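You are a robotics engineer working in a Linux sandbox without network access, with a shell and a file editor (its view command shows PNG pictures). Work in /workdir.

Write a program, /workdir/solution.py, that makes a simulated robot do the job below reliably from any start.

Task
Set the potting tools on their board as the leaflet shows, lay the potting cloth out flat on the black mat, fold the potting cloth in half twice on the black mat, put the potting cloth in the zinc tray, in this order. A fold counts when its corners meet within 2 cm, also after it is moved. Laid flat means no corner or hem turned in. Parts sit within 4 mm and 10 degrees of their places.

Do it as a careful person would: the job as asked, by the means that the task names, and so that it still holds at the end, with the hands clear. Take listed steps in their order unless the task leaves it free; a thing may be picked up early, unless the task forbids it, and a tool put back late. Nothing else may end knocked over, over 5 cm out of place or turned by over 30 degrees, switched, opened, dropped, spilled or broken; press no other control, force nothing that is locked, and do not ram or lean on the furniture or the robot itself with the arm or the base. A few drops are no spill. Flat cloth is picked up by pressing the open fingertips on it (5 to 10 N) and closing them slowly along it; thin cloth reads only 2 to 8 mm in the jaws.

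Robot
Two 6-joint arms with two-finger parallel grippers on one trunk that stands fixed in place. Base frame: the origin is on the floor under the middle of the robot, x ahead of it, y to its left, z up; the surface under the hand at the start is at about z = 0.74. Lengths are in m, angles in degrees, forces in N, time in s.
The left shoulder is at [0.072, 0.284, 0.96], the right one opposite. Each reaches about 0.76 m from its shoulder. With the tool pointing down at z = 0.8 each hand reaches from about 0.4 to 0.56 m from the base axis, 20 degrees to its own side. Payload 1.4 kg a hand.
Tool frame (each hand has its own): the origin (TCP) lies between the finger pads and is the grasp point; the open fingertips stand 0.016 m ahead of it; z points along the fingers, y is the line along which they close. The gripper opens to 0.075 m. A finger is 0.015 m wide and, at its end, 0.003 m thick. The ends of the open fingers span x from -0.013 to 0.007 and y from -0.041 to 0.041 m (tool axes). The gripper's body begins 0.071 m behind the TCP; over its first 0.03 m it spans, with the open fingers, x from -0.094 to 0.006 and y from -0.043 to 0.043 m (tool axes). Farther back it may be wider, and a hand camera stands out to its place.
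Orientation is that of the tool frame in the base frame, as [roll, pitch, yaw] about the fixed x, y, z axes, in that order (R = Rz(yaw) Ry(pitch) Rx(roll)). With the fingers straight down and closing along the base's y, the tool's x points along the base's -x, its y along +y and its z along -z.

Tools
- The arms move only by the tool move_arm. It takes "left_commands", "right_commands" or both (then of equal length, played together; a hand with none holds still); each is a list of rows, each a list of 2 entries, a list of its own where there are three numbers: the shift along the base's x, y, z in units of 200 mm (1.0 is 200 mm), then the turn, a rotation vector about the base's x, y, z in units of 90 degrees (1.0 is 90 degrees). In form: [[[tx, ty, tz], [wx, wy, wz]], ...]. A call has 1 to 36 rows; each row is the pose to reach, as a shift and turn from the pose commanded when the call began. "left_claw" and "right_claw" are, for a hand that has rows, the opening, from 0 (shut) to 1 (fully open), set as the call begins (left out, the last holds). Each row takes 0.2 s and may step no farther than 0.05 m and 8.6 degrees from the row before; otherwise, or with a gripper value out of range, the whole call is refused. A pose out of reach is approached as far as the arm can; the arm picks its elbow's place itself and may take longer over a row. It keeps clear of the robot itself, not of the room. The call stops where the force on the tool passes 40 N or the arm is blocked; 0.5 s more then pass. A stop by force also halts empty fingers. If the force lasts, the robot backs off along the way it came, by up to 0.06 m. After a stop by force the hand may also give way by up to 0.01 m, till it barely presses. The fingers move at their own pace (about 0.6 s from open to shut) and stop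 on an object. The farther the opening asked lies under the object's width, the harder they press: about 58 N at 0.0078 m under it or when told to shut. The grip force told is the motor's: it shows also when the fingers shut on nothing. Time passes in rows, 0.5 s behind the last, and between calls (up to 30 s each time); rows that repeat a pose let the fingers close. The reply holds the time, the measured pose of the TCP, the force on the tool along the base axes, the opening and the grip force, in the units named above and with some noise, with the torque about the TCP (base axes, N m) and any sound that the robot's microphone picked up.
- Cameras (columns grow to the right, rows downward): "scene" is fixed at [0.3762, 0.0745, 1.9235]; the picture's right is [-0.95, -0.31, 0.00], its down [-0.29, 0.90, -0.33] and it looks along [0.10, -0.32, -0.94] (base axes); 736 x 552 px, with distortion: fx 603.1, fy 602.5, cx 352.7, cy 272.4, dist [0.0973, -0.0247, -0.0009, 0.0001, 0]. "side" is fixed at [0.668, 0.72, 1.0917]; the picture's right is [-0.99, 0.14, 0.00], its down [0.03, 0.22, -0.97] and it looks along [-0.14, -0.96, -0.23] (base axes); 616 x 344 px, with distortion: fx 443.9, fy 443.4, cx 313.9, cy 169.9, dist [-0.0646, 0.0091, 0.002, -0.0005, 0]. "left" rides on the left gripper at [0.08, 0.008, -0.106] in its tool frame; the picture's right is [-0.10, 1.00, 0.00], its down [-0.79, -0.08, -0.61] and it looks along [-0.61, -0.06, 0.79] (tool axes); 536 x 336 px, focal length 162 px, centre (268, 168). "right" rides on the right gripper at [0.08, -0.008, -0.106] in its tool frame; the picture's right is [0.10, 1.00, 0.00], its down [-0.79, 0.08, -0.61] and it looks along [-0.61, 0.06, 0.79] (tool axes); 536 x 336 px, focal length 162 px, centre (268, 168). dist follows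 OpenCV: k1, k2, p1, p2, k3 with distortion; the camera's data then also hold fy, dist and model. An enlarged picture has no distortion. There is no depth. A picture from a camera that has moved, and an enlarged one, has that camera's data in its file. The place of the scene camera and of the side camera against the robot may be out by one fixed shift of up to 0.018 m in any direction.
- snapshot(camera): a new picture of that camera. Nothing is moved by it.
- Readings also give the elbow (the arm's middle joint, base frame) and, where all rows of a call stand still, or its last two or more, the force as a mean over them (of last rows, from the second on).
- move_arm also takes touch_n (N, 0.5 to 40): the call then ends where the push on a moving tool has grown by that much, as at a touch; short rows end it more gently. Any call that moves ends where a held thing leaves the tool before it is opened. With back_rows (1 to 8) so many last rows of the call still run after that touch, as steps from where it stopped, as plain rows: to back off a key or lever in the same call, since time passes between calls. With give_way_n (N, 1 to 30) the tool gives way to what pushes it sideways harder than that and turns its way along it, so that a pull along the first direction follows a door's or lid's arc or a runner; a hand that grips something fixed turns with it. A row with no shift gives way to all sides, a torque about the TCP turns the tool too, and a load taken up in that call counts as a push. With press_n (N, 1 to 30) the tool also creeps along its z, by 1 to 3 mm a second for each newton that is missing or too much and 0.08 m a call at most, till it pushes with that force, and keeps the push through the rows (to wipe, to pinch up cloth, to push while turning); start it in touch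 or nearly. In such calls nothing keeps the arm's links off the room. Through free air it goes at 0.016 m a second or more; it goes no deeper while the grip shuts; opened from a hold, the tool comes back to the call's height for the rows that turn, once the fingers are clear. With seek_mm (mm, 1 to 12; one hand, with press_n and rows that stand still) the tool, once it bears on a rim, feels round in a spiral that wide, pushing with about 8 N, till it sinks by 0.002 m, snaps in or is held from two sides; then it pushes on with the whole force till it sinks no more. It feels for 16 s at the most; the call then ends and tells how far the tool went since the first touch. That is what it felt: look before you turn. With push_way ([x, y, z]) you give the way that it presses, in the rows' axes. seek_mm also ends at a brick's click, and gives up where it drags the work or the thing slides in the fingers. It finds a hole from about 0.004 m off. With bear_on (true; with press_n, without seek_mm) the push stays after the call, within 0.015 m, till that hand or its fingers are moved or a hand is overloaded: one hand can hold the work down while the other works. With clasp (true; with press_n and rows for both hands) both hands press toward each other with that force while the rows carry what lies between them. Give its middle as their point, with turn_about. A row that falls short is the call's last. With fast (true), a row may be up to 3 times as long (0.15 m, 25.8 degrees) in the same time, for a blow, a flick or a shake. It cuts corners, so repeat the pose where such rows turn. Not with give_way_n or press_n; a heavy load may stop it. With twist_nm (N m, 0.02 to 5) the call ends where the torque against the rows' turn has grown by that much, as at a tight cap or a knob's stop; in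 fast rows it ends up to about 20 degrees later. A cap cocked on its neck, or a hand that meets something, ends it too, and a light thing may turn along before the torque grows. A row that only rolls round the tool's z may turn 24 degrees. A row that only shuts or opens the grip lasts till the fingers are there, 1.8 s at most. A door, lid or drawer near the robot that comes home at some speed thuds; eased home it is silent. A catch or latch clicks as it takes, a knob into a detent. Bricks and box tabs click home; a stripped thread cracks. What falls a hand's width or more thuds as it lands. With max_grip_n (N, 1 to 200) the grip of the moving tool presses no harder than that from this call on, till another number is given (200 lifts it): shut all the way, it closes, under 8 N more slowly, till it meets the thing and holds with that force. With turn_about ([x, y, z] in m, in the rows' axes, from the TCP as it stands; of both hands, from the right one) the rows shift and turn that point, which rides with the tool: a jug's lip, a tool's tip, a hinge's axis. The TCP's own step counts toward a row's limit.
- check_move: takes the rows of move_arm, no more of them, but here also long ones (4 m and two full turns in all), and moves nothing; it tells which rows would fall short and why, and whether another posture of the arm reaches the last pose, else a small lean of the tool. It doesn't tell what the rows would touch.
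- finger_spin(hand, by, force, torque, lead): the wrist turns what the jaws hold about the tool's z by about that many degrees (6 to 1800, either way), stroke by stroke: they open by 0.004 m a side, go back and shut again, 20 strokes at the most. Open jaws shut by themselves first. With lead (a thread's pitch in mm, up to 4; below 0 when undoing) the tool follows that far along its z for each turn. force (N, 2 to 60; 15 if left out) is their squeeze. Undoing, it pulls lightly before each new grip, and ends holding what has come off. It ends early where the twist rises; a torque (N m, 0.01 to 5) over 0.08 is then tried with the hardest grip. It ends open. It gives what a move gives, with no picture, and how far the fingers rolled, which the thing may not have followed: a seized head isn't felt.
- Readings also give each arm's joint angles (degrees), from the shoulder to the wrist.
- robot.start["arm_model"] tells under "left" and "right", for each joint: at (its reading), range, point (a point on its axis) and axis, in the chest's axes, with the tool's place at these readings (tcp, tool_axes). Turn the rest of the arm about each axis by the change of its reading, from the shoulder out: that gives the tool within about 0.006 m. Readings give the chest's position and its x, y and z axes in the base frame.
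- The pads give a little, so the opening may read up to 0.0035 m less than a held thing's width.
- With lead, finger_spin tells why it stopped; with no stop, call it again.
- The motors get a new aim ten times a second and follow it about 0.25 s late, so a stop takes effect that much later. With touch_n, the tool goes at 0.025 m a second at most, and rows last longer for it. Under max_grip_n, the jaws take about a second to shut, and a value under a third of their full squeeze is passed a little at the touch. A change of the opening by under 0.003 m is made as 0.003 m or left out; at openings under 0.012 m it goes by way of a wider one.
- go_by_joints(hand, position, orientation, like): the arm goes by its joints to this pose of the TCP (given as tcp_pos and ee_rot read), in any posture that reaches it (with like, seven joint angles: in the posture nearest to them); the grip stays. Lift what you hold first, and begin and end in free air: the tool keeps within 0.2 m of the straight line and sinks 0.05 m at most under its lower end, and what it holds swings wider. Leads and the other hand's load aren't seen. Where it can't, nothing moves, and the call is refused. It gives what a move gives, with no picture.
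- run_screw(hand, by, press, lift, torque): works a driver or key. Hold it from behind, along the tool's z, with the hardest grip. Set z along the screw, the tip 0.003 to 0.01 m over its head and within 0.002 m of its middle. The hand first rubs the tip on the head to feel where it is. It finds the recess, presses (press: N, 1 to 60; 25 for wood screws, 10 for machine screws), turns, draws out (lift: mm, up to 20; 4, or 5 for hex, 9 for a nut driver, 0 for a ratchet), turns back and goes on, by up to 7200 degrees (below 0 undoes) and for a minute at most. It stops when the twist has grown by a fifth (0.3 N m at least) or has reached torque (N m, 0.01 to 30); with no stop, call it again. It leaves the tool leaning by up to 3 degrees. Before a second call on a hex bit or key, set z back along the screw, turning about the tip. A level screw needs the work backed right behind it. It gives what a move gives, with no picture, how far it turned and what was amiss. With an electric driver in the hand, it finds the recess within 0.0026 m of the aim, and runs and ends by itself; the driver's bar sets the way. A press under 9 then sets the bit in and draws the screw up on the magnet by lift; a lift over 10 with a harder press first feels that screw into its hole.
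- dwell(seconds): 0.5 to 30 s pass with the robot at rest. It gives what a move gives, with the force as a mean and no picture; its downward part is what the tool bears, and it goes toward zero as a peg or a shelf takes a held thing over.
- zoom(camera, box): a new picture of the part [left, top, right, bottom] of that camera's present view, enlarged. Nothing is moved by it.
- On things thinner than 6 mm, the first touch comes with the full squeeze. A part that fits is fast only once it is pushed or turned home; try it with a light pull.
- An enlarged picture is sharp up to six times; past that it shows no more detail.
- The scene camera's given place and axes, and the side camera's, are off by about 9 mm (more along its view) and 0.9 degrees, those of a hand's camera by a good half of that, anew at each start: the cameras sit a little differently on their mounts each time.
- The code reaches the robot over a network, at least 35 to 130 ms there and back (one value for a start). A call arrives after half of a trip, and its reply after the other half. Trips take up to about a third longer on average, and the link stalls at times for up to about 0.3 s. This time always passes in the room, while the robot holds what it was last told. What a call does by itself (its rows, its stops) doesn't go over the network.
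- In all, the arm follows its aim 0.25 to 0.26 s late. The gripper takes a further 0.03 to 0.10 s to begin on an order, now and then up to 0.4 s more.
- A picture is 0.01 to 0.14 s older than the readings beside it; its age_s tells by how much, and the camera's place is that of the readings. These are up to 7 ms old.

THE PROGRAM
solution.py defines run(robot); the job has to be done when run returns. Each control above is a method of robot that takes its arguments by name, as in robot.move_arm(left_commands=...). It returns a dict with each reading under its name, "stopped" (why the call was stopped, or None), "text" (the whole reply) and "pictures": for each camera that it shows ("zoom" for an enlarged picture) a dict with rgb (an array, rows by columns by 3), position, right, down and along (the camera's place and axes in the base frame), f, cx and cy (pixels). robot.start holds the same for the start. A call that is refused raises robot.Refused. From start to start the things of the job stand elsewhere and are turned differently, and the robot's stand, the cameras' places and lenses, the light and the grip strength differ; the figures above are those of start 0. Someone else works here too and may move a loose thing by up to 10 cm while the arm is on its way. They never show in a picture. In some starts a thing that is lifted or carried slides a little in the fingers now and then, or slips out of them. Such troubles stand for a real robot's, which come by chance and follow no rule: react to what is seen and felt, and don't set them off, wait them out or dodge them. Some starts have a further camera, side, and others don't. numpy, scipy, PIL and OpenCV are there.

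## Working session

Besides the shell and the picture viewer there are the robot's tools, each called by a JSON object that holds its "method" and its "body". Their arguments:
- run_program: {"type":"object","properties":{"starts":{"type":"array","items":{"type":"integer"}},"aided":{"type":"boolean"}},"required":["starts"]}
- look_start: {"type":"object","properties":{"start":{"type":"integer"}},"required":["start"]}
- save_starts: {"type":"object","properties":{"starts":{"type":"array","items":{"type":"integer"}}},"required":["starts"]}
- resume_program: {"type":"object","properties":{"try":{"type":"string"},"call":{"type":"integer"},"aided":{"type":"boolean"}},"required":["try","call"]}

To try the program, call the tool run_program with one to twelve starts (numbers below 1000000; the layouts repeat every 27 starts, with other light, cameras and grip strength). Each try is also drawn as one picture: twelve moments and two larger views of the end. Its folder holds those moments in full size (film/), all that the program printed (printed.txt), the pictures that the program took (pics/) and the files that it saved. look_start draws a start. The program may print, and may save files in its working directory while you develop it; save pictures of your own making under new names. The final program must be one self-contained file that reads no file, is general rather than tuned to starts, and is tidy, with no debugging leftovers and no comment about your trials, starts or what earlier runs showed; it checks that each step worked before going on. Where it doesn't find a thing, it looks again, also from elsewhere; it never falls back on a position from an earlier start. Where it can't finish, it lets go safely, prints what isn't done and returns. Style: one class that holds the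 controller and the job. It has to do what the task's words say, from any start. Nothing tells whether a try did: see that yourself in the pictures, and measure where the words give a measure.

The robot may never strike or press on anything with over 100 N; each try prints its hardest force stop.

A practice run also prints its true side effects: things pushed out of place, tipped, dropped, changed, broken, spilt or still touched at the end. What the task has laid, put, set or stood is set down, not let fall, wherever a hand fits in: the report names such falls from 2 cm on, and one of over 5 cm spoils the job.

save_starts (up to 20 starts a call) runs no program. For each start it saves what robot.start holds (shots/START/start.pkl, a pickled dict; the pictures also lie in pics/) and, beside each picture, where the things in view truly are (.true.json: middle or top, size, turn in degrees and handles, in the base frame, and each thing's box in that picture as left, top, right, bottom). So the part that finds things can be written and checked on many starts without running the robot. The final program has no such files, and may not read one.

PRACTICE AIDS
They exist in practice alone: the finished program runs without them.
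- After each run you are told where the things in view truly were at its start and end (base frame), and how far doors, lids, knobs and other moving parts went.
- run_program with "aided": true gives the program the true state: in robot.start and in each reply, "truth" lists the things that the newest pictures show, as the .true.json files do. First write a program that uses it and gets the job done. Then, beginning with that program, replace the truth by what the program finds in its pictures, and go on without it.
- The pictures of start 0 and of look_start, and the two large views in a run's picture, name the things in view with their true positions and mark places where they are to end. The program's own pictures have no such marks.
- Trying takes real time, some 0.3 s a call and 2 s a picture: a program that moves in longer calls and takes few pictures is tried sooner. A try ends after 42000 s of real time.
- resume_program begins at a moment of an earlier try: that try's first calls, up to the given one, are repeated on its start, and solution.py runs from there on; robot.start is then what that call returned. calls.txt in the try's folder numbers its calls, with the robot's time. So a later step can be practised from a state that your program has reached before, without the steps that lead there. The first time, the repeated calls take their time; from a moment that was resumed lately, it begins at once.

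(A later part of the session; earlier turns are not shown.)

```bash
cd /workdir && cat src/h_plan.py src/m_room.py
```

```text
    # ------------------------------------------------------------ keeping clear

    def solids(self, skip=()):
        found = {"platform": [solid(pose(p=PLATFORM[0]), PLATFORM[1])]}
        found["table"] = [solid(pose(p=[0, 0, TABLE_Z - 0.1]), (3, 3, 0.1))]
        found.update(self.furniture(), **self.item_solids(), heap=self.heap)
        return [s for name, parts in found.items() if name not in skip for s in parts]

    def furniture(self):
        F = self.table_frame()
        rim = [solid(self.tray @ pose(p=[*(TRAY_HALF * side), 0]), (*np.where(side, 0.002, TRAY_HALF), TRAY_RIM))
               for side in ((1, 0), (-1, 0), (0, 1), (0, -1))]
        return {"board": [solid(shifted(self.board, -UP * 0.02), (*BOARD_HALF, 0.02))], "tray": rim,
                "leaflet": [solid(F @ pose(turn([0, 0.55, 0]), [0.38, 0.335, 0.1]), (0.06, 0.25, 0.17))],
                "wall": [solid(F @ pose(p=[0.97, 0, 0]), (0.5, 3, 3))]}

    def item_solids(self):
        return {item.name: [solid(self.poses[item.name] @ s.T, s.half, s.radius) for s in item.solids] for item in KIT if item.name in self.poses}

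    def clearance(self, hand, T, q, gap, skip=(), load=None):
        """Least distance of an arm, at true tool poses T with angles q, from the things round it and the other arm."""
        balls = hand_balls(gap) if load is None else np.vstack([hand_balls(gap), load])
        centres, solids = placed(T, balls[:, :3]), self.solids(skip)
        links, link_radii = arm_balls(hand, q)
        least = np.minimum(least_distance(solids, centres, balls[:, 3]), least_distance(solids, links, link_radii))
        if OTHER[hand] not in skip:
            other = OTHER[hand]
            theirs = hand_balls(self.gap(other))[::3]
            others, other_radii = arm_balls(other, self.motor_angles(other))
            others = np.vstack([others, apply(self.where(other), theirs[:, :3]), SHOULDER[other], SHOULDER[other] - 0.06 * UP])
            other_radii = np.r_[other_radii, theirs[:, 3] + 0.01, 0.06, 0.06]
            mine, radii = np.concatenate([centres[:, ::3], links], 1), np.r_[balls[::3, 3] + 0.01, link_radii]
            for centre, radius in zip(others, other_radii):
                least = np.minimum(least, (np.linalg.norm(mine - centre, axis=2) - radii).min(1) - radius)
        foot = solid(pose(p=SHOULDER[hand] - 0.05 * UP), (0, 0, 0.1), 0.055)
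        return np.minimum(least, least_distance([foot], centres, balls[:, 3]))

    def pose_quality(self, hand, T, gap, skip=(), load=None):
        """Joint slack and clearance for true tool poses; poses out of reach get no clearance."""
        q, slack = self.angles_for(hand, T)
        room, ok = np.full(len(T), -1.0), slack > 0.02
        if ok.any():
            room[ok] = self.clearance(hand, T[ok], q[ok], gap, skip, load)
        return slack, room

    def way_to(self, hand, goal, gap=0.0, load=None, skip=()):
        """Joint path to these motor angles, by way of a raised posture where the direct way is not clear."""
        start, width = self.motor_angles(hand), max(gap, self.gap(hand))

        def room(route):
            q = np.concatenate([np.linspace(a, b, int(np.abs(b - a).max() / 0.04) + 2) for a, b in zip(route, route[1:])])
            T = np.array([true_pose(hand, self.errors[hand], x, 0.0) for x in q])
            clear = self.clearance(hand, T, q, width, skip, load)
            from_start, to_goal = (np.linalg.norm(T[:, :3, 3] - T[i, :3, 3], axis=1) for i in (0, -1))
            wanted = np.minimum(0.03, np.minimum(clear[0] - 0.004 + 0.1 * from_start, clear[-1] - 0.004 + 0.1 * to_goal))
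            return (clear - wanted).min()

        def raised(q, by):
            return np.clip(q - by * np.array([0, 1.0, 0.2, -0.8, 0, 0]), JOINT_LOW + 0.05, JOINT_HIGH - 0.05)

        def folded(q):
            return np.r_[q[0], PARKED[1:4] - [0.25, 0, 0.25], PARKED[4], q[5]]

        routes = [[start, goal]] + [[start, raised((start + goal) / 2, by), goal] for by in (0.2, 0.45)]
        routes += [[start, raised(start, by), raised(goal, by), goal] for by in (0.2, 0.45)]
        routes += [[start, raised(start, 0.25), folded(start), folded(goal), raised(goal, 0.25), goal]]
        route = next((r for r in routes if room(r) >= 0), None) or max(routes, key=room)
        return [q for a, b in zip(route, route[1:]) for q in self.swing(hand, b, a)]

    def travel(self, hand, T, gap=None, load=None, skip=(), **options):
        """Takes an arm clear of everything to a tool pose, setting its opening on the way."""
        path = self.way_to(hand, self.angles_for(hand, T)[0], gap or 0.0, load, skip)
        return self.play({hand: path}, None if gap is None else {hand: gap}, free=True, **options)

    def park(self, hands=HANDS):
        """Folds arms out to their sides, clear of the table and of the scene camera's view."""
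        hands = [h for h in hands if np.abs(self.motor_angles(h) - PARKED).max() > 0.1]
        if hands:
            self.play({h: self.way_to(h, PARKED) if self.mat is not None else self.swing(h, PARKED) for h in hands}, free=True)

    def arms_apart(self, poses, gap=0.01):
        """Least distance between the two arms at these tool poses (n x 4 x 4 for each)."""
        balls, sets = hand_balls(gap)[::2], []
        for h in HANDS:
            links, radii = arm_balls(h, self.angles_for(h, poses[h])[0])
            sets.append(np.concatenate([placed(poses[h], balls[:, :3]), links], 1))
        radii, (a, b) = np.r_[balls[:, 3] + 0.004, radii], sets
        squares = (a ** 2).sum(2)[:, :, None] + (b ** 2).sum(2)[:, None] - 2 * a @ b.transpose(0, 2, 1)
        return (np.sqrt(np.maximum(squares, 0)) - radii[:, None] - radii).min((1, 2))

    def tip(self, hand):
        return apply(self.where(hand), FINGERTIP)

    def plan_carry(self, hand, points, start, wishes, hinge=None, others=None):
        """Tool poses, near the wished axes, that lead the fingertips from a start pose through points; and their cost.

        A hinge is the tool axis that lies along a held crease; others are the other hand's poses at the same times."""
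        last, body = self.angles_for(hand, start)[0][None], hand_balls(0.01)
        body, turns = body[body[:, 2] < -0.005], NEAR_TURNS if hinge is None else hinge_turns(hinge)
        totals, layers = np.zeros(1), []
        for i, (p, wish) in enumerate(zip(points, wishes)):
            if hinge is None:
                T = tip_poses(np.concatenate([wish @ turns, turn([0, 0, heading(p - SHOULDER[hand])]) @ STANCES]), p)
                cost = 0.7 * (2 - T[:, :3, 1] @ wish[:, 1] - T[:, :3, 2] @ wish[:, 2])
            else:
                T = tip_poses(wish @ turns, p)
                cost = 6 * (1 - T[:, :3, :3] @ hinge @ (wish @ hinge)) + (6 if i == len(points) - 1 else 0.5) * (1 - T[:, :3, 2] @ wish[:, 2])
            q, slack = self.angles_for(hand, T)
            cost += 3 * np.maximum(0.2 - slack, 0)
            best = np.argsort(cost + 100 * (slack < 0.04))[:min(250, (slack >= 0.04).sum())]
            if not len(best):
                return None, math.inf
            T, q = T[best], q[best]
            room = self.clearance(hand, T, q, 0.01, skip=("table", OTHER[hand]))
            room = np.minimum(room, (placed(T, body[:, :3])[..., 2] - body[:, 3]).min(1) - MAT_Z + 0.018)
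            cost = cost[best] + 60 * np.maximum(0.028 - room, 0) + 50 * (room < 0.008)
            if others is not None:
                cost += crowding(self.arms_apart({hand: T, OTHER[hand]: others[i][None]})) / 2
            steps = totals + 3 * (((q[:, None] - last) * [1, 1, 1, 1, 1, 0.6]) ** 2).sum(2)
            layers.append((T, steps.argmin(1)))
            totals, last = steps.min(1) + cost, q
        k, poses = totals.argmin(), []
        for T, back in layers[::-1]:
            poses.insert(0, T[k])
            k = back[k]
        return poses, float(totals.min())

    def follow(self, plans, step=0.03, **options):
        """Leads one or both hands through their poses in step with each other."""
        last, paths = {h: self.where(h) for h in plans}, {h: [] for h in plans}
        for goals in zip(*plans.values()):
            goals = dict(zip(plans, goals))
            count = max(len(self.line(h, goals[h], step, last[h])) for h in plans)
            for h in plans:
                between = [blend(last[h], goals[h], (i + 1) / count) for i in range(count)]
                tips = np.linspace(apply(last[h], FINGERTIP), apply(goals[h], FINGERTIP), count + 1)[1:]
                paths[h] += list(self.angles_for(h, tip_poses(np.array(between)[:, :3, :3], tips))[0])
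            last = goals
        return self.play(paths, **{"free": True, **options})

    def plan_routes(self, starts, routes, axes=None, creased=False):
        """Plans the fingertips' polylines from start poses; axes are the wished tool axes at their corners."""
        plans, costs, tasks = {}, {}, {}
        points, at = waypoints([[apply(starts[h], FINGERTIP), *routes[h]] for h in routes], 0.06)
        for h, p in zip(routes, points):
            marks = [pose(R) for R in [starts[h][:3, :3], *(axes[h] if axes else [starts[h][:3, :3]] * len(routes[h]))]]
            wishes = [blend(marks[math.ceil(s) - 1], marks[math.ceil(s)], s - math.ceil(s) + 1)[:3, :3] for s in at]
            tasks[h] = (h, p, starts[h], wishes, unit(np.cross(starts[h][:3, 1], UP)) @ starts[h][:3, :3] if creased else None)
            plans[h], costs[h] = self.plan_carry(*tasks[h])
            if costs[h] >= 50:
                return plans, costs[h]
        if len(plans) == 2 and crowding(self.arms_apart({h: np.array(plans[h]) for h in HANDS})).any():
            for h in (*HANDS, HANDS[0]):
                plans[h], costs[h] = self.plan_carry(*tasks[h], plans[OTHER[h]])
        return plans, sum(costs.values())

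    def carry(self, routes, axes=None, step=0.03, **options):
        """Leads the fingertips of one or both hands along polylines; returns False if there is no clear way."""
        plans, cost = self.plan_routes({h: self.where(h) for h in routes}, routes, axes)
        if cost < 50:
            self.follow(plans, step, **options)
        return cost < 50

    def passable(self, plans):
        """Whether the robot itself finds the hands' way through these poses clear of its body and of its other arm."""
        rows = {}
        for h, poses in plans.items():
            origin = tool_pose(h, self.aim[h])
            goals = [tool_pose(h, q) for q in self.angles_for(h, np.array(poses))[0]]
            rows[h + "_commands"] = [(pose_change(origin, T) / ROW_UNITS[:, None]).tolist() for T in goals[:36]]
        try:
            return shortfall(self.robot.check_move(**rows)) < 0.004
        except self.robot.Refused:
            return True

    # ------------------------------------------------------------ making room on the mat

    def intrusion(self, T, half):
        """How far the board or the tray, at this pose, reaches onto the mat from its side."""
        P = apply(inverse(self.table_frame()) @ T, box_outline((0, 0), half, 0.005)[0])
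        return MAT_HALF[1] - (np.sign(P[:, 1].mean()) * P[np.abs(P[:, 0]) < MAT_HALF[0] - 0.01, 1]).min(initial=1)

    def off_table(self, T, half):
        """How far the board or the tray, at this pose, is from standing safely on the table, in sight and clear of the leaflet."""
        x, y, _ = apply(inverse(self.table_frame()), T[:3, 3])
        outline, scene = apply(T, box_outline((0, 0), half, 0.02)[0]), moved_camera(self.scene, self.scene_pose)
        leaflet = distance_to(self.furniture()["leaflet"][0], outline).min()
        return max(0.0, -0.15 - x, abs(y) - 0.6, 0.01 - leaflet) + 0.1 * max(0.85 - in_view(scene, project(scene, outline)).mean(), 0)

    def haul(self, hand, start, by):
        """Moves the tool on against a load, with the motors leading by as much as the joints trail; tells whether it got there."""
        lead, count = np.zeros(6), math.ceil(norm(by) / 0.012)
        for s in np.minimum(np.arange(1, count + 4) / count, 1):
            goal = shifted(start, s * np.asarray(by))
            q = self.angles_for(hand, goal)[0]
            stopped, miss = self.play({hand: [q + lead]}), norm(pose_change(self.where(hand), goal)[0])
            if stopped or miss > 0.04 or (s == 1 and miss < 0.003):
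                break
            lead += 0.7 * (q - self.motor_angles(hand) - self.errors[hand][6:12] * self.sense[hand])
        log('   haul', hand, np.round(np.asarray(by) * 1e3), 'miss %.1f' % (miss * 1e3), np.degrees(lead).round(1), self.reading[hand + '_ft_force'])  # DEV
        return miss < 0.006

    def plan_shove(self, by, aside=0.0):
        """How shut fingers push the board by a shift, along a line through its middle or a little aside of that."""
        way, best = unit(by), NS(cost=math.inf, by=by)
        local = way @ self.board[:3, :2]
        k = np.argmax(np.abs(local) / BOARD_HALF)
        normal, depth = self.board[:3, k] * np.sign(local[k]), BOARD_HALF[k] / abs(local[k])
        if abs(local[k]) < 0.88 or abs(aside - depth * local[1 - k]) > BOARD_HALF[1 - k] - 0.025:
            return best
        point, balls = lift_to(self.board[:3, 3] - depth * way + aside * self.board[:3, 1 - k], MAT_Z + 0.006), hand_balls(0.0)
        for hand in HANDS:
            T = tip_poses(turn(heading(point - SHOULDER[hand]) * UP) @ STANCES, point)
            T = T[T[:, 2, 2] < -0.55]
            centres = placed(T, balls[:, :3]) - point
            ahead = np.where(centres[..., 2] + point[2] < BOARD_Z + 0.4 * balls[:, 3], centres @ normal + balls[:, 3], -1)
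            contact = centres[np.arange(len(T)), ahead.argmax(1)] + balls[ahead.argmax(1), 3:] * normal
            T[:, :2, 3] -= (contact + SHOVE_RUN * way)[:, :2]
            slack, room = self.pose_quality(hand, np.concatenate([T, pose(p=0.06 * UP) @ T, pose(p=SHOVE_RUN * way) @ T]), 0.0,
                                            ("table", "board", "heap", OTHER[hand]))
            slack = np.minimum(slack.reshape(3, -1).min(0), self.angles_for(hand, pose(p=by + 0.02 * way) @ T)[1])
            room = room.reshape(3, -1).min(0)
            cost = (1 + T[:, 2, 2] + 40 * ahead.max(1) + 4 * np.maximum(0.25 - slack, 0) + 60 * np.maximum(0.03 - room, 0)
                    + 3 * (1 - abs(local[k])) + 60 * abs(aside) + 50 * ((slack < 0.04) | (room < 0.012)))
            if cost.min() < best.cost:
                best = NS(cost=float(cost.min()), hand=hand, pose=T[cost.argmin()], by=by)
        return best

    def shove(self, plan):
        hand = plan.hand
        self.travel(hand, shifted(plan.pose, 0.07 * UP), 0.0, still=3)
        fit = self.fit_board(self.picture("scene"), self.board)
        log('   shove', hand, np.round(plan.by * 1e3), 'cost %.1f' % plan.cost, 'lean %.0f' % np.degrees(np.arccos(-plan.pose[2, 2])), 'share %.2f' % fit.share, fit.good)  # DEV
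        if fit.share > 0.5 and not self.follow({hand: [plan.pose]}, 0.015):
            self.haul(hand, plan.pose, plan.by + SHOVE_RUN * unit(plan.by))
            self.regain_aim(hand)
        back = shifted(self.where(hand), -0.012 * unit(plan.by))
        self.follow({hand: [back, shifted(back, 0.07 * UP)]}, 0.02, still=0)
        self.park()
        self.track_furniture(self.picture("scene"), ours=True)

    def plan_board_return(self):
        """The easiest push that brings the board back to about where it stood."""
        back = self.strayed("board")
        ends = [0.028 * np.r_[direction(heading(back) + a), 0] for a in np.radians(np.arange(105, 256, 25))]
        for asides in ((0.0,), (0.0, 0.025, -0.025)):
            plan = min((self.plan_shove(back + end, aside) for end in ends for aside in asides), key=lambda p: p.cost + 5 * norm(p.by))
            if plan.cost < 2:
                break
        return plan

    def plan_board_aside(self):
        """The best push of the empty board off the mat: a short one, or one that can be undone when it is full."""
        board, poses, options = self.board, self.poses, []

        def unfit(T):
            seats = np.array([(T @ item.seat)[:3, 3] for item in KIT])
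            reach = np.linalg.norm((seats - SHOULDER["left"])[:, :2], axis=1) - [0.62 if item.upright else 0.65 for item in KIT]
            cramped = 0.08 - distance_to(solid(pose(p=PLATFORM[0]), PLATFORM[1] + UP), seats).min()
            return 30 * max(self.intrusion(T, BOARD_HALF) - 0.015, 0) + 100 * self.off_table(T, BOARD_HALF) + 60 * max(*reach, cramped, 0)

        for a, length in itertools.product(np.radians(np.arange(-60, 61, 7.5)), np.arange(0.018, 0.16, 0.0075)):
            by = length * np.r_[direction(heading(self.table_frame()[:, 1]) + a), 0]
            far = norm((shifted(board, by) - self.homes["board"])[:2, 3]) > STRAY
            if not far or self.intrusion(shifted(board, by), BOARD_HALF) > 0.008:
                options.append((unfit(shifted(board, by)) + 4 * length + 0.3 * far, far, by))
        for _, far, by in sorted((o for o in options if o[0] < unfit(board) - 0.2), key=lambda o: o[0]):
            plan = self.plan_shove(by)
            if plan.cost < 50 and far:
                self.board = shifted(board, by + 0.01 * unit(by))
                self.poses = {item.name: self.board @ item.seat for item in KIT}
                plan.cost += 50 * (self.plan_board_return().cost > 1.9)
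                self.board, self.poses = board, poses
            if plan.cost < 50:
                return plan
        return None

    def clear_board(self):
        for _ in range(3):
            plan = self.plan_board_aside()
            if plan is None:
                break
            self.shove(plan)

    def drag_tray(self, by):
        """Takes the tray by the rim that faces the mat, lifts that over the mat's edge and draws the tray by a shift."""
        options = []
        for hand, (k, sign), aside in itertools.product(HANDS, itertools.product((0, 1), (1, -1)), (0, 0.03, -0.03, 0.07, -0.07)):
            normal = sign * self.tray[:3, k]
            if normal @ self.table_frame()[:3, 1] > 0.45:
                point = self.tray[:3, 3] + normal * (TRAY_HALF[k] - 0.002) + aside * self.tray[:3, 1 - k]
                T, cost = self.pinch_options(hand, point, heading(normal), RIM_GAP, 0.0, [pose(p=by)], TRAY_Z + 0.003)
                options.append((cost.min() + 12 * abs(aside) + 6 * (1 - abs(normal @ unit(by))), hand, T[cost.argmin()]))
        cost, hand, T = min(options, key=lambda o: o[0])
        log('   drag tray', hand, np.round(by * 1e3), 'cost %.1f' % cost)  # DEV
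        if cost < 50:
            self.travel(hand, shifted(T, 0.06 * UP), RIM_GAP, still=3)
            if norm((find_tray(self.picture("scene"), self.tray)[0] - self.tray)[:2, 3]) < 0.02 and not self.follow({hand: [T]}, 0.012):
                self.settle(hand, T, 0.002, 2)
                self.work_jaws([hand], 0, 2, max_grip_n=45)
                log('   rim', self.gap(hand), np.round((self.where(hand) - T)[:3, 3] * 1e3, 1))  # DEV
                if 0.001 < self.gap(hand) < 0.008:
                    start = self.where(hand)
                    self.haul(hand, start, 0.008 * UP)
                    self.haul(hand, shifted(start, 0.008 * UP), by)
                    self.follow({hand: [shifted(self.where(hand), -0.008 * UP)]}, 0.005, free=False)
            self.let_go([hand], RIM_GAP)
        self.park()
        self.track_furniture(self.picture("scene"), ours=True)

    def clear_tray(self):
        """Draws the empty tray away until the cloth has room between it and the board."""
        F = self.table_frame()
        for _ in range(3):
            wanted = min(-0.015, 0.02 - self.intrusion(self.board, BOARD_HALF) - 0.03)
            if self.intrusion(self.tray, TRAY_HALF) < wanted + 0.025:
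                break
            shifts = [length * sign * self.tray[:3, k] for k, sign in itertools.product((0, 1), (1, -1)) for length in np.arange(0.02, 0.2, 0.01)
                      if sign * self.tray[:3, k] @ F[:3, 1] < -0.45]
            self.drag_tray(min(shifts, key=lambda by: 5 * max(self.intrusion(shifted(self.tray, by), TRAY_HALF) - wanted, 0)
                               + norm(by) + 20 * self.off_table(shifted(self.tray, by), TRAY_HALF)))

    def strayed(self, name):
        return (self.homes[name] - getattr(self, name))[:3, 3] * [1, 1, 0]

    def return_furniture(self):
        """Puts tray and board back where they stood; tells whether both are there."""
        for _ in range(4):
            if norm(self.strayed("tray")) > STRAY - 0.012:
                self.drag_tray(self.strayed("tray"))
        for _ in range(5):
            plan = norm(self.strayed("board")) > STRAY + 0.004 and self.plan_board_return()
            if plan and plan.cost < 50:
                self.shove(plan)
        return max(norm(self.strayed(name)) for name in self.homes) < 0.05
```

```bash
cd /workdir && cat src/k_items.py
```

```text
    # ------------------------------------------------------------ finding the potting tools

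    def floor_under(self, points):
        inside = [distance_to(solid(T, (*half, 1.0)), points) < 0 for T, half in ((self.board, BOARD_HALF), (self.tray, TRAY_HALF))]
        return np.select(inside, [BOARD_Z, TRAY_Z], MAT_Z - 0.001)

    def hidden_by_items(self, cam, board):
        mask = cam.covered.astype(np.uint8)
        for item in KIT:
            for part in item.parts if item.name in self.poses else ():
                paint_hull(mask, cam, apply(board @ item.seat if item.name in self.seated else self.poses[item.name], part.points))
        return cv2.dilate(mask, np.ones((5, 5), np.uint8))

    def fit_board(self, cam, board, spread=(1e-5, 1e-5, 0.03, 0.01, 0.01, 1e-5), reaches=(6, 3, 2), about=np.eye(4)):
        """Fits the board's pose to a picture; the spread is of its turn and shift about a place on it."""
        hidden = self.hidden_by_items(cam, board)

        def moved(v):
            return nudged(board @ about, v) @ inverse(about)

        fit = fit_outlines(lambda v: [(cam, moved(v), lambda: board_edges(cam, moved(v)), hidden)], spread, reaches, tolerance=1.3)
        fit.pose = moved(fit.v)
        return fit

    def track_furniture(self, cam, ours=False):
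        """Follows the board and the tray in a scene picture; where someone else has put them is their place from then on."""
        before, fit = {"board": self.board, "tray": self.tray}, self.fit_board(cam, self.board)
        if ours or fit.share < 0.75:
            board = find_board(cam, [colour for colour in TAGS if any(name.startswith(colour) for name in self.seated)])[0]
            fit = fit if board is None else max(fit, self.fit_board(cam, board), key=lambda f: f.good * f.share)
        log('   board share %.2f' % fit.share, np.round((fit.pose - self.board)[:2, 3] * 1e3, 1))  # DEV
        self.board = fit.pose
        self.poses.update({item.name: self.board @ item.seat for item in KIT if item.name in self.seated})
        self.tray = find_tray(cam, self.tray)[0]
        if norm(self.tray - before["tray"]) > 0.003: log('   tray moved', np.round((self.tray - before["tray"])[:2, 3] * 1e3, 1))  # DEV
        for name, T in before.items():
            shift = (getattr(self, name) - T)[:3, 3]
            self.homes[name] = shifted(self.homes.get(name, T), shift * (norm(shift) > 0.035 and not ours))

    def map_ground(self, cam):
        """Maps how far each place round the mat lies from anything but bare mat or table, and boxes the heaped cloth."""
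        grid = box_grid(self.mat[:2, 3], (0.6, 0.6), 0.01, MAT_Z)
        pixels = project(cam, grid).reshape(121, 121, 2)
        on_mat = (distance_to(solid(self.mat, (*MAT_HALF + 0.01, 1.0)), grid) < 0).reshape(121, 121)
        bare = np.maximum(sample(likeness(cam, "mat"), pixels) * on_mat, sample(likeness(cam, "table"), pixels)) > 0.4
        bare = ndimage.binary_closing(bare) & ((self.floor_under(grid) < MAT_Z) & (apply(inverse(self.table_frame()), grid)[:, 0] < 0.27)).reshape(121, 121)
        self.ground = NS(origin=grid[0, :2], room=ndimage.distance_transform_edt(bare) * 0.01)
        view, self.heap = self.look_at_cloth(), []
        if view is not None:
            middle, size, angle = cv2.minAreaRect(view.outline.astype(np.float32))
            self.heap = [solid(flat_pose(*middle, MAT_Z, math.radians(angle)), (*np.maximum(np.array(size) / 2 - inset, 0), height), 0.04)
                         for inset, height in ((0.04, 0.04), (0.07, 0.075))]

    def search_area(self, middle):
        """An enlarged scene picture round a place, without the look-alikes on leaflet and tags, and the places in it."""
        places = box_grid(middle, (0.2, 0.2), 0.004)
        places[:, 2] = self.floor_under(places)
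        cam = self.zoom_on("scene", box_corners([*middle, TABLE_Z + 0.06], [0.21, 0.21, 0.06]))
        mask, leaflet = cam.covered.astype(np.uint8), self.furniture()["leaflet"][0]
        paint_hull(mask, cam, apply(leaflet.T, box_corners([0, 0, 0], leaflet.half * [0.3, 0.9, 0.8])))
        for y in TAGS.values():
            paint_hull(mask, cam, apply(self.board, box_corners([TAG_X, y, 0], [*TAG_HALF + 0.002, 0])))
        rim = np.min([distance_to(s, places) for s in self.furniture()["tray"]], 0)
        return cover(cam, mask), places[(np.abs(apply(inverse(self.table_frame()), places)[:, 0] - 0.1) < 0.35) & (rim > 0.013)]

    def locate(self, item, areas):
        """Seeks an item where it last was, else all over the table; areas holds the pictures taken so far."""
        def area(middle):
            key = tuple(middle[:2].round(3))
            areas[key] = areas.get(key) or self.search_area(middle[:2])
            return areas[key]

        seen = item.name in self.poses and stands(self.poses[item.name])
        known = self.poses.pop(item.name, pose(self.poses.get("squeeze bottle", self.tray)[:3, :3], self.tray[:3, 3]))
        first = {TRAY_Z: self.tray, BOARD_Z: self.board}.get(float(self.floor_under(known[:3, 3])), known)[:3, 3]
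        best = seek_item(area(first)[0], item, box_grid(known[:2, 3], (0.008, 0.008), 0.004, known[2, 3] - item.rest), known) if seen else None
        if best and (best.quality < .6 or norm((best.pose - known)[:3, 3]) > .004): log('   stay', item.name, '%.2f' % best.quality, np.round((best.pose - known)[:3, 3] * 1e3), round(math.degrees(wrap(heading(best.pose[:, 0]) - heading(known[:, 0])))), dev_miss(self, item, best.pose))  # DEV
        if best is None or best.quality < (0.3 if item.name in self.seated else 1.0 if item.name in self.handled else 0.47):
            tiles = apply(self.table_frame(), box_grid((0.1, 0), (0.15, 0.72), 0.33))
            taken = [s for name, parts in self.item_solids().items() for s in parts if name in areas["found"] | self.seated]
            taken += [solid(P, (0, 0, 1), 0.02) for name, P in self.decoys if name == item.name]
            for middle in [first, *sorted(tiles, key=lambda p: norm(p - known[:3, 3]))]:
                cam, places = area(middle)
                places = places[np.min([distance_to(s, places) for s in taken] + [np.ones(len(places))], 0) > 0.006]
                best = better(best, seek_item(cam, item, places, known))
                if item.upright and item.name in self.handled:
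                    best = better(best, seek_item(cam, item, places, known, toppled=True))
                log('   seek', item.name, best and '%.2f %s' % (best.quality, stands(best.pose)), dev_miss(self, item, best and best.pose)); dev_area(self, cam, item, places, best)  # DEV
                if best and best.quality > 0.56:
                    break
            if best is None or best.quality < 0.42:
                self.decoys = [d for d in self.decoys if d[0] != item.name]
                return
        self.poses[item.name] = best.pose
        areas["found"].add(item.name)

    def review(self, items=KIT):
        """Looks over the whole table: board, tray, free ground, and which items are in their seats."""
        self.park()
        cam = self.picture("scene")
        self.track_furniture(cam)
        areas = {"found": set()}
        for item in sorted(items, key=lambda item: {"grey": 0, "pale": 2}.get(item.parts[0].colour, 1)):
            self.locate(item, areas)
            shift, twist = pose_change(self.board @ item.seat, self.poses.get(item.name, self.tray))
            if norm(shift) < (0.007 if item.name in self.seated else 0.003) and norm(twist) < 0.14 and item.name not in self.rolls:
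                self.seated.add(item.name)
                self.poses[item.name] = self.board @ item.seat
            else:
                self.seated.discard(item.name)
        self.map_ground(cam)

    def look_at_item(self, hand, item, P):
        """An item's pose as a hand's camera sees it near where it is expected, or None; and the picture."""
        for reach in (0.005, 0.014):
            cam = self.zoom_on(hand, apply(P, item.bulk)[:, None] + box_corners([0, 0, 0], 3 * reach + 0.003))
            fit = spot_item(cam, item, P, [0.004, 0.004, 0.002 if item.upright and stands(P) else 9 * reach, reach, reach, 0.002])
            log('   look', hand, '%.2f %.2f' % (fit.quality, fit.share), np.round((fit.pose - P)[:3, 3] * 1e3, 1), dev_miss(self, item, fit.pose)); dev_pic(self, 'look', cam, item, fit.pose)  # DEV
            if fit.quality > (0.45 if item.parts[0].colour == "pale" else 0.34):
                return nudged(P, fit.v * [0, 0, 1, 1, 1, 1]), cam
        return None, cam

    def check_roll(self, hand, item, P, cam):
        """Notes by how many eighths the tool in a picture lies rolled over; in doubt the hand looks from both sides as well."""
        if item.upright or not item.blade.parts:
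            return self.rolls.pop(item.name, None)
        scores, here = roll_scores(cam, item, P), self.where(hand)
        if self.rolls.pop(item.name, None) is not None or scores[1:7].max() > 0.97 * scores[0]:
            views = np.array([P @ rolled(angle) @ inverse(P) @ here for angle in (0.55, -0.55)])
            for T in views[self.pose_quality(hand, views, item.opening)[1] > 0.01]:
                self.follow({hand: [T]}, 0.03, still=3)
                seen, cam = self.look_at_item(hand, item, P)
                scores += 0.0 if seen is None else roll_scores(cam, item, seen)
                self.follow({hand: [here]}, 0.03, still=0)
            if scores.max() > 1.03 * scores[0]:
                self.rolls[item.name] = item.eighths[scores.argmax()]
            log('   roll', self.rolls.get(item.name), np.round(scores * 100), dev_miss(self, item, P))  # DEV
        return None

    def look_in_hand(self, hand, item, grasp):
        """The tool's pose in the frame of the item that it holds, which may have slid in the fingers."""
        T = self.where(hand)
        P, closing = T @ inverse(grasp), unit(T[:3, 1] * [1, 1, 0])
        cam = develop(self.zoom_on(hand, apply(P, item.bulk)[:, None] + box_corners([0, 0, 0], 0.014)), self.gains[hand])
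        axes = np.array([np.cross(closing, UP), closing, UP]).T
        fit = spot_item(cam, squashed(item, grasp[:3, 1], self.gap(hand)), P, [0.005, 0.07, 0.008, 0.003, 0.0007, 0.005], axes)
        log('   in hand %.2f %.2f' % (fit.quality, fit.share), np.round(pose_change(P, fit.pose) @ axes * [[1e3], [57.3]], 1).tolist(), dev_miss(self, item, fit.pose)); dev_pic(self, 'held', cam, item, fit.pose)  # DEV
        self.poses[item.name] = fit.pose if fit.quality > 0.36 else P
        return inverse(self.poses[item.name]) @ T

    def look_at_seat(self, hand, item):
        """The pose of an item's seat as a hand's camera sees it, or None if the board is not where it was."""
        cam = self.picture(hand)
        fit = self.fit_board(cam, self.board, [0.008, 0.008, 0.015, 0.005, 0.005, 0.003], (10, 6, 3, 2), item.seat)
        log('   seat %.2f %d' % (fit.share, fit.good), np.round(fit.v * np.repeat([57.3, 1e3], 3), 1), 'sd', np.round(np.sqrt(np.diag(fit.covariance))[3:] * 1e3, 1)); dev_pic(self, 'board', cam, item, fit.pose)  # DEV
        return fit.pose @ item.seat if fit.share > 0.45 else None

    def sits_well(self, hand, item):
        """Whether a hand's camera shows an item in its seat."""
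        seat = self.look_at_seat(hand, item)
        if seat is None:
            return False
        cam = self.zoom_on(hand, apply(seat, item.bulk)[:, None] + box_corners([0, 0, 0], 0.015))
        fit = spot_item(cam, item, seat, [0.02, 0.02, 0.002 if item.upright else 0.03, 0.004, 0.004, 0.0015])
        miss = pose_change(seat, fit.pose)
        log('   sits %.2f %.2f' % (fit.quality, fit.share), np.round(miss @ seat[:3, :3] * [[1e3], [57.3]], 1).tolist(), dev_seat(self, item)); dev_pic(self, 'sits', cam, item, fit.pose)  # DEV
        if fit.quality < 0.36 or norm(miss[0, :2]) > 0.005 or miss[0, 2] > 0.004 or norm(miss[1]) > 0.12:
            return False
        self.check_roll(hand, item, fit.pose, cam)
        return item.name not in self.rolls

    # ------------------------------------------------------------ planning a tool's way

    def eased(self, hand, T, most=0.42):
        """Tool poses that lean outward, about the TCP, as little as brings them well within reach."""
        out = T[:, :3, 3] - SHOULDER[hand]
        axes = np.cross(out, UP) / np.linalg.norm(out[:, :2], axis=1, keepdims=True)
        options = np.tile(T, (5, 1, 1, 1))
        for option, lean in zip(options, np.linspace(0, most, 5)):
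            option[:, :3, :3] = Rotation.from_rotvec(lean * axes).as_matrix() @ T[:, :3, :3]
        ease = np.minimum(self.angles_for(hand, options)[1], 0.2) - 0.02 * np.arange(5)[:, None]
        return options[ease.argmax(0), np.arange(len(T))]

    def hover_over(self, hand, T):
        """Where a hand waits before it goes down to tool poses."""
        return self.eased(hand, (pose(p=0.05 * UP) @ T @ STAND_OFF).reshape(-1, 4, 4)).reshape(T.shape)

    def access_cost(self, hand, item, places, grasps):
        """What it costs a hand to come to an item and to leave it, for item poses that stand on one level."""
        T, floor = places @ grasps, self.floor_under(places[0, :3, 3])
        lifted = self.eased(hand, pose(p=0.04 * UP) @ T, item.sway)
        stations = np.concatenate([T, T @ blend(np.eye(4), STAND_OFF, 0.5), T @ STAND_OFF, self.hover_over(hand, T), lifted])
        slack, room = self.pose_quality(hand, stations, item.opening, (item.name, "table", OTHER[hand], "board" * int(floor == BOARD_Z)))
        body = hand_balls(item.opening)
        body = body[body[:, 2] < -0.025]
        slack, room = slack.reshape(5, -1).min(0), room.reshape(5, -1).min(0)
        room = np.minimum(room, (placed(T, body[:, :3])[..., 2] - body[:, 3]).min(1) - floor - 0.004)
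        reach = np.linalg.norm(T[:, :2, 3] - SHOULDER[hand][:2], axis=1)
        return ((1.5 if item.upright else 5) * (1 + T[:, 2, 2]) + 4 * np.maximum(reach - 0.5, 0) + 5 * np.maximum(0.25 - slack, 0)
                + 100 * np.maximum(0.02 - room, 0) + 50 * ((slack < 0.03) | (room < 0.001)))

    def best_tilts(self, hand, item, P, grasps, dislike=12):
        """For each grasp, the cost of access to an item's pose, and that pose rolled as suits the hand best."""
        cost = self.access_cost(hand, item, np.repeat(P @ item.tilts, len(grasps), 0), np.tile(grasps, (len(item.tilts), 1, 1)))
        cost = cost.reshape(-1, len(grasps)) + dislike * item.tilts[:, 2, 1, None] ** 2
        return cost.min(0), P @ item.tilts[cost.argmin(0)]

    def plan_lift(self, hand, item, A, B, grasp):
        """Tool poses that swing an item from over one pose to over another, round or over what stands between; and their cost."""
        out = np.array([A, B])[:, :2, 3] - SHOULDER[hand][:2]
        bearing, radius = np.arctan2(out[:, 1], out[:, 0]), np.linalg.norm(out, axis=1)
        spin = np.diff(bearing + wrap(np.array([heading((P @ grasp)[:, 1]) for P in (A, B)]) - math.pi / 2 - bearing))[0]
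        s = np.pad(np.linspace(0, 1, 2 + int(max(norm(out[1] - out[0]) / 0.035, abs(spin) / 0.2))), 3, "edge")
        turns = np.array([pose(turn(spin * x * UP)) @ blend(A, pose(turn(-spin * UP)) @ B, x) for x in s])

        def tools(steps, detours):
            P, at = turns[steps], np.interp(s[steps], (0, 1), bearing)
            xy = SHOULDER[hand][:2] + ((np.interp(s[steps], (0, 1), radius) + detours[:, 0]) * [np.cos(at), np.sin(at)]).T
            P[:, :3, 3] = lift_to(xy, LIFT_Z + item.rest + detours[:, 1])
            return self.eased(hand, P @ grasp, item.sway), np.linalg.norm(xy[:, None] - SHOULDER[hand][:2] - out, axis=2).min(1)

        for detours in (DETOURS[:1], DETOURS):
            T, from_end = tools(np.repeat(np.arange(len(s)), len(detours)), np.tile(detours, (len(s), 1)))
            slack, room = self.pose_quality(hand, T, item.width, (item.name, OTHER[hand]), balls_at(apply(inverse(grasp), item.bulk), 0.002))
            wanted = np.minimum(0.004 + 0.3 * from_end, 0.018)
            costs = (np.maximum(0.15 - slack, 0) + 60 * np.maximum(wanted - room, 0) + 50 * (room < 0.4 * wanted)).reshape(len(s), -1)
            if costs.sum() < 0.1:
                break
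        route, cost = cheapest_route(costs + detours[:, 1], detours)
        chosen = ndimage.gaussian_filter1d(detours[route], 0.6, axis=0)
        chosen[[0, -1]] = 0
        moves = np.r_[True, (np.abs(np.diff(np.column_stack([s, chosen]), axis=0)) > 1e-3).any(1)]
        return list(tools(np.nonzero(moves)[0], chosen[moves])[0]), cost

    def relay_places(self, item):
        """Poses in which an item can be set down on free ground, and their costs."""
        spots = lift_to(self.ground.origin + 0.01 * np.argwhere(self.ground.room[::3, ::3] > 0.035) * 3, MAT_Z + item.rest)
        spots = spots[np.max([np.linalg.norm(spots - SHOULDER[h], axis=1) for h in HANDS], 0) < 0.72]
        S = level_poses(spots, np.radians(np.arange(0, 360, 20)))
        room = map_value(self.ground, self.ground.room, placed(S, item.bulk[::3])).min(1, initial=1)
        return S[room > 0.015], 25 * np.maximum(0.06 - room[room > 0.015], 0)

    def easiest_grasps(self, hand, S, grasps, ends, costs):
        """For each of the poses, which grasp looks easiest between there and its end pose, and a rough cost of that."""
        best = np.argsort(costs)[:14]
        T = S[:, None] @ grasps[best]
        q, slack = self.angles_for(hand, T)
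        slack = np.minimum(slack, self.angles_for(hand, pose(p=0.08 * UP) @ T)[1])
        swing = np.abs(q - self.angles_for(hand, ends[best] @ grasps[best])[0]) @ [0.5, 0.3, 0.3, 0.1, 0.3, 0.15]
        cost = costs[best] + swing + 5 * np.maximum(0.25 - slack, 0) + 50 * (slack < 0.03)
        return best[cost.argmin(1)], cost.min(1)

    def plan_move(self, item, holder=None, grasp=None, relay_cost=2.0):
        """The best next move of an item: into its seat, or to a place from where it can be brought there; or None.

        An item that has toppled or rolled over is set down so turned that it comes to rest nearer to the right way up."""
        P, seat, roll = self.poses[item.name], self.board @ item.seat, np.sign(self.rolls.get(item.name, 0))
        righting = shifted(rolled(-0.66 * roll), 0.002 * UP) if roll else None if stands(P) else NEARLY_RAISED
        grasps = grasp[None] if holder else item.grasps if stands(P) else item.raising
        takes = {h: self.best_tilts(h, item, P, grasps) for h in HANDS} if holder is None else {holder: (np.zeros(1), P[None])}
        gives = {h: self.best_tilts(h, item, seat, item.grasps, 50) for h in HANDS}
        moves = []

        def least():
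            return min([m.cost for m in moves] + [50])

        def consider(hand, k, target, cost, final):
            if cost < least():
                way, more = self.plan_lift(hand, item, takes[hand][1][k], target, grasps[k])
                moves.append(NS(hand=hand, grasp=grasps[k], start=takes[hand][1][k], target=target, way=way, final=final, cost=cost + more))

        for hand, (cost, _) in takes.items() if righting is None else ():
            more, ends = gives[hand] if holder is None else self.best_tilts(hand, item, seat, grasps, 50)
            for k in np.argsort(cost + more)[:8]:
                consider(hand, k, ends[k], (cost + more)[k], True)
        S, ground = self.relay_places(item)
        tipped = S if righting is None else S @ righting
        for first, second in [(a, b) for a in takes for b in HANDS if len(S) and takes[a][0].min() + gives[b][0].min() + relay_cost < least()]:
            i, a = self.easiest_grasps(first, tipped, grasps, *takes[first][::-1])
            k, b = self.easiest_grasps(second, S, item.grasps, *gives[second][::-1])
            order = np.argsort(a + b + ground)
            order = order[np.sort(np.unique(S[order, :2, 3].round(3), axis=0, return_index=True)[1])][:60]
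            cost = (relay_cost + ground[order] + takes[first][0][i[order]] + gives[second][0][k[order]]
                    + self.access_cost(first, item, tipped[order], grasps[i[order]]) + self.access_cost(second, item, S[order], item.grasps[k[order]]))
            for c, n in sorted(zip(cost, order))[:6]:
                if c < least():
                    consider(first, i[n], tipped[n], c + self.plan_lift(second, item, S[n], gives[second][1][k[n]], item.grasps[k[n]])[1], False)
        return min((m for m in moves if m.cost < 50), key=lambda m: m.cost, default=None)

    # ------------------------------------------------------------ moving a tool

    def holds(self, hand, item):
        return abs(self.gap(hand) - item.width + 0.003) < 0.008

    def lose_item(self, hand, item, T):
        """Opens the hand and draws it back from a tool pose; how the item lies is no longer known."""
        P = self.poses[item.name]
        self.poses[item.name] = flat_pose(*P[:2, 3], float(self.floor_under(P[:3, 3])) + item.rest, heading(P[:, 0]))
        if not item.upright:
            self.rolls[item.name] = 0
        self.work_jaws([hand], item.opening)
        self.follow({hand: [T @ STAND_OFF, self.hover_over(hand, T)]}, 0.03, still=0)

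    def feel_floor(self, hand, item, T):
        """Touches the ground beside a flat item; gives the tool pose put right in height, or None if a finger stands on something."""
        P = self.poses[item.name]
        clear = item.rest - GRIP_DEPTH if self.floor_under(P[:3, 3]) < P[2, 3] - 0.006 else 0.0005
        for depth in (clear + 0.007, clear + 0.014):
            self.follow({hand: [shifted(T, -depth * UP)]}, 0.008, free=False)
            sunk = T[2, 3] - self.where(hand)[2, 3]
            if sunk < depth - 0.003:
                break
        log('   floor %.1f of %.1f' % (sunk * 1e3, depth * 1e3), self.reading[hand + '_ft_force'])  # DEV
        return shifted(T, (clear - sunk) * UP) if sunk > clear - 0.008 else None

    def pick_item(self, item, move):
        """Looks at an item from close by and grips it; gives the tool's pose in the item's frame, or None."""
        hand, tilt = move.hand, inverse(self.poses[item.name]) @ move.start
        T = move.start @ move.grasp
        self.travel(hand, self.hover_over(hand, T), item.opening, still=0)
        for _ in range(3):
            self.follow({hand: [T @ STAND_OFF]}, 0.03, still=3)
            P, cam = self.look_at_item(hand, item, self.poses[item.name])
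            if P is None or self.access_cost(hand, item, (P @ tilt)[None], move.grasp[None])[0] > 50:
                self.follow({hand: [self.hover_over(hand, T)]}, 0.03, still=0)
                if P is None:
                    self.decoys.append((item.name, self.poses.pop(item.name)))
                else:
                    self.poses[item.name] = P
                return None
            change, self.poses[item.name] = pose_change(self.poses[item.name], P), P
            T = P @ tilt @ move.grasp
            if norm(change[0]) < 0.012 and norm(change[1]) < 0.1:
                break
        self.check_roll(hand, item, P, cam)
        self.handled.add(item.name)
        near = T @ pose(p=-(0.035 if item.upright else 0.02) * UP)
        stopped = self.follow({hand: [near]}, 0.02)
        self.settle(hand, near, 0.0015, 2)
        goal = None if stopped else T if item.upright else self.feel_floor(hand, item, T)
        if goal is not None and not self.follow({hand: [goal]}, 0.01):
            self.settle(hand, goal, 0.002 if item.upright else 0.0012, 2)
            reached = self.where(hand)
            self.work_jaws([hand], 0, 2, max_grip_n=item.force)
            log('   grip', hand, self.gap(hand), np.round(pose_change(goal, reached) @ T[:3, :3] * [[1e3], [57.3]], 1).tolist())  # DEV
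            if self.holds(hand, item):
                return move.grasp @ pose(p=(inverse(goal) @ reached)[:3, 3] * [1, 0, 1])
        self.lose_item(hand, item, T)
        return None

    def lower_item(self, hand, item, T):
        """Lowers the held item until it rests; tells whether it came down as far as this tool pose."""
        above = shifted(T, (0.018 if item.upright else 0.012) * UP)
        self.follow({hand: [above]}, 0.015)
        if self.holds(hand, item):
            self.settle(hand, above, 0.0012, 5)
        if self.holds(hand, item):
            self.follow({hand: [shifted(T, -0.005 * UP)]}, 0.007, free=False, still=2)
        log('   down', np.round(pose_change(T, self.where(hand)) * [[1e3], [57.3]], 1).tolist(), self.reading[hand + '_ft_force'])  # DEV
        left = self.where(hand)[:3, 3] - T[:3, 3]
        return left[2] < 0.0055 if item.upright else left[2] < 0.0025 or (left[2] < 0.007 and norm(left[:2]) < 0.0025)

    def deliver(self, item, move, grasp):
        """Carries the held item where the move takes it and sets it down; gives the move made, or None if the item is lost on the way."""
        hand, ways = move.hand, [(move.way[:1], 0.015, 1), (move.way[1:], 0.04, 4)]
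        for attempt in range(9):
            for way, step, still in ways:
                if self.holds(hand, item):
                    self.follow({hand: way}, step, still=still)
            if not self.holds(hand, item):
                break
            grasp, target = self.look_in_hand(hand, item, grasp), move.target
            seat = self.look_at_seat(hand, item) if move.final else self.board @ item.seat
            if seat is not None or attempt == 8:
                target = target if seat is None else seat @ inverse(self.board @ item.seat) @ target
                if (self.lower_item(hand, item, target @ grasp) or not move.final or attempt == 8) and self.holds(hand, item):
                    self.release(hand, item, target, target @ grasp, move.final)
                    return move
            ways = [([shifted(target @ grasp, 0.025 * UP)], 0.015, 3)]
            if seat is None or attempt % 3 == 2:
                self.poses[item.name] = self.where(hand) @ inverse(grasp)
                self.track_furniture(self.picture("scene"))
                move = self.plan_move(item, hand, grasp) or NS(**{**vars(move), "way": move.way[-1:]})
                ways.append((move.way, 0.03, 4))
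        log('   LOST', self.gap(hand))  # DEV
        self.poses[item.name] = self.where(hand) @ inverse(grasp)
        self.lose_item(hand, item, self.where(hand))
        return None

    def release(self, hand, item, target, T, final):
        """Lets the item slide home between the loosened fingers, then opens them and draws them back."""
        for gap in (item.width + 0.001, item.opening)[item.upright:]:
            self.work_jaws([hand], gap)
        self.poses[item.name] = flat_pose(*target[:3, 3], heading(target[:, 0]))
        self.follow({hand: [T @ pose(p=-0.02 * UP)]}, 0.01, still=0)
        self.follow({hand: [T @ STAND_OFF]}, 0.025, still=3 * final)
        if final and self.sits_well(hand, item):
            self.seated.add(item.name)
        elif item.name in self.rolls and not final:
            self.rolls[item.name] = 0
        self.follow({hand: [self.hover_over(hand, T)]}, 0.03, still=0)

    def bring_item(self, item):
        """Brings an item into its seat, by way of places on the table where no one grasp serves from end to end."""
        for relays in range(6):
            move = self.plan_move(item, relay_cost=2.0 + 2 * relays) if item.name in self.poses else None
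            log('MOVE', item.name, move and dev_move(move), 't %.0f' % self.reading['clock'])  # DEV
            if move is None:
                break
            self.park([OTHER[move.hand]])
            roll, grasp = self.rolls.get(item.name), self.pick_item(item, move)
            if grasp is not None and (roll or item.name in self.rolls):
                self.poses[item.name] = self.where(move.hand) @ inverse(grasp)
                move = self.plan_move(item, move.hand, grasp) or move
            move = None if grasp is None else self.deliver(item, move, grasp)
            if move is None or move.final:
                break
        log('=====', item.name, item.name in self.seated, dev_seat(self, item))  # DEV

    def set_tools(self):
        """Seats the items in the order of the leaflet's steps; tells whether all of them are in their seats."""
        tries = {item.name: 0 for item in KIT}
        while True:
            self.review([item for item in KIT if tries[item.name] < 7])
            waiting = [item for item in KIT if item.name not in self.seated and tries[item.name] < 7]
            if not waiting:
                return len(self.seated) == len(KIT)
            item = min(waiting, key=lambda item: (item.step + 2 * max(tries[item.name] - 4, 0), tries[item.name]))
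            tries[item.name] += 1
            self.bring_item(item)
```

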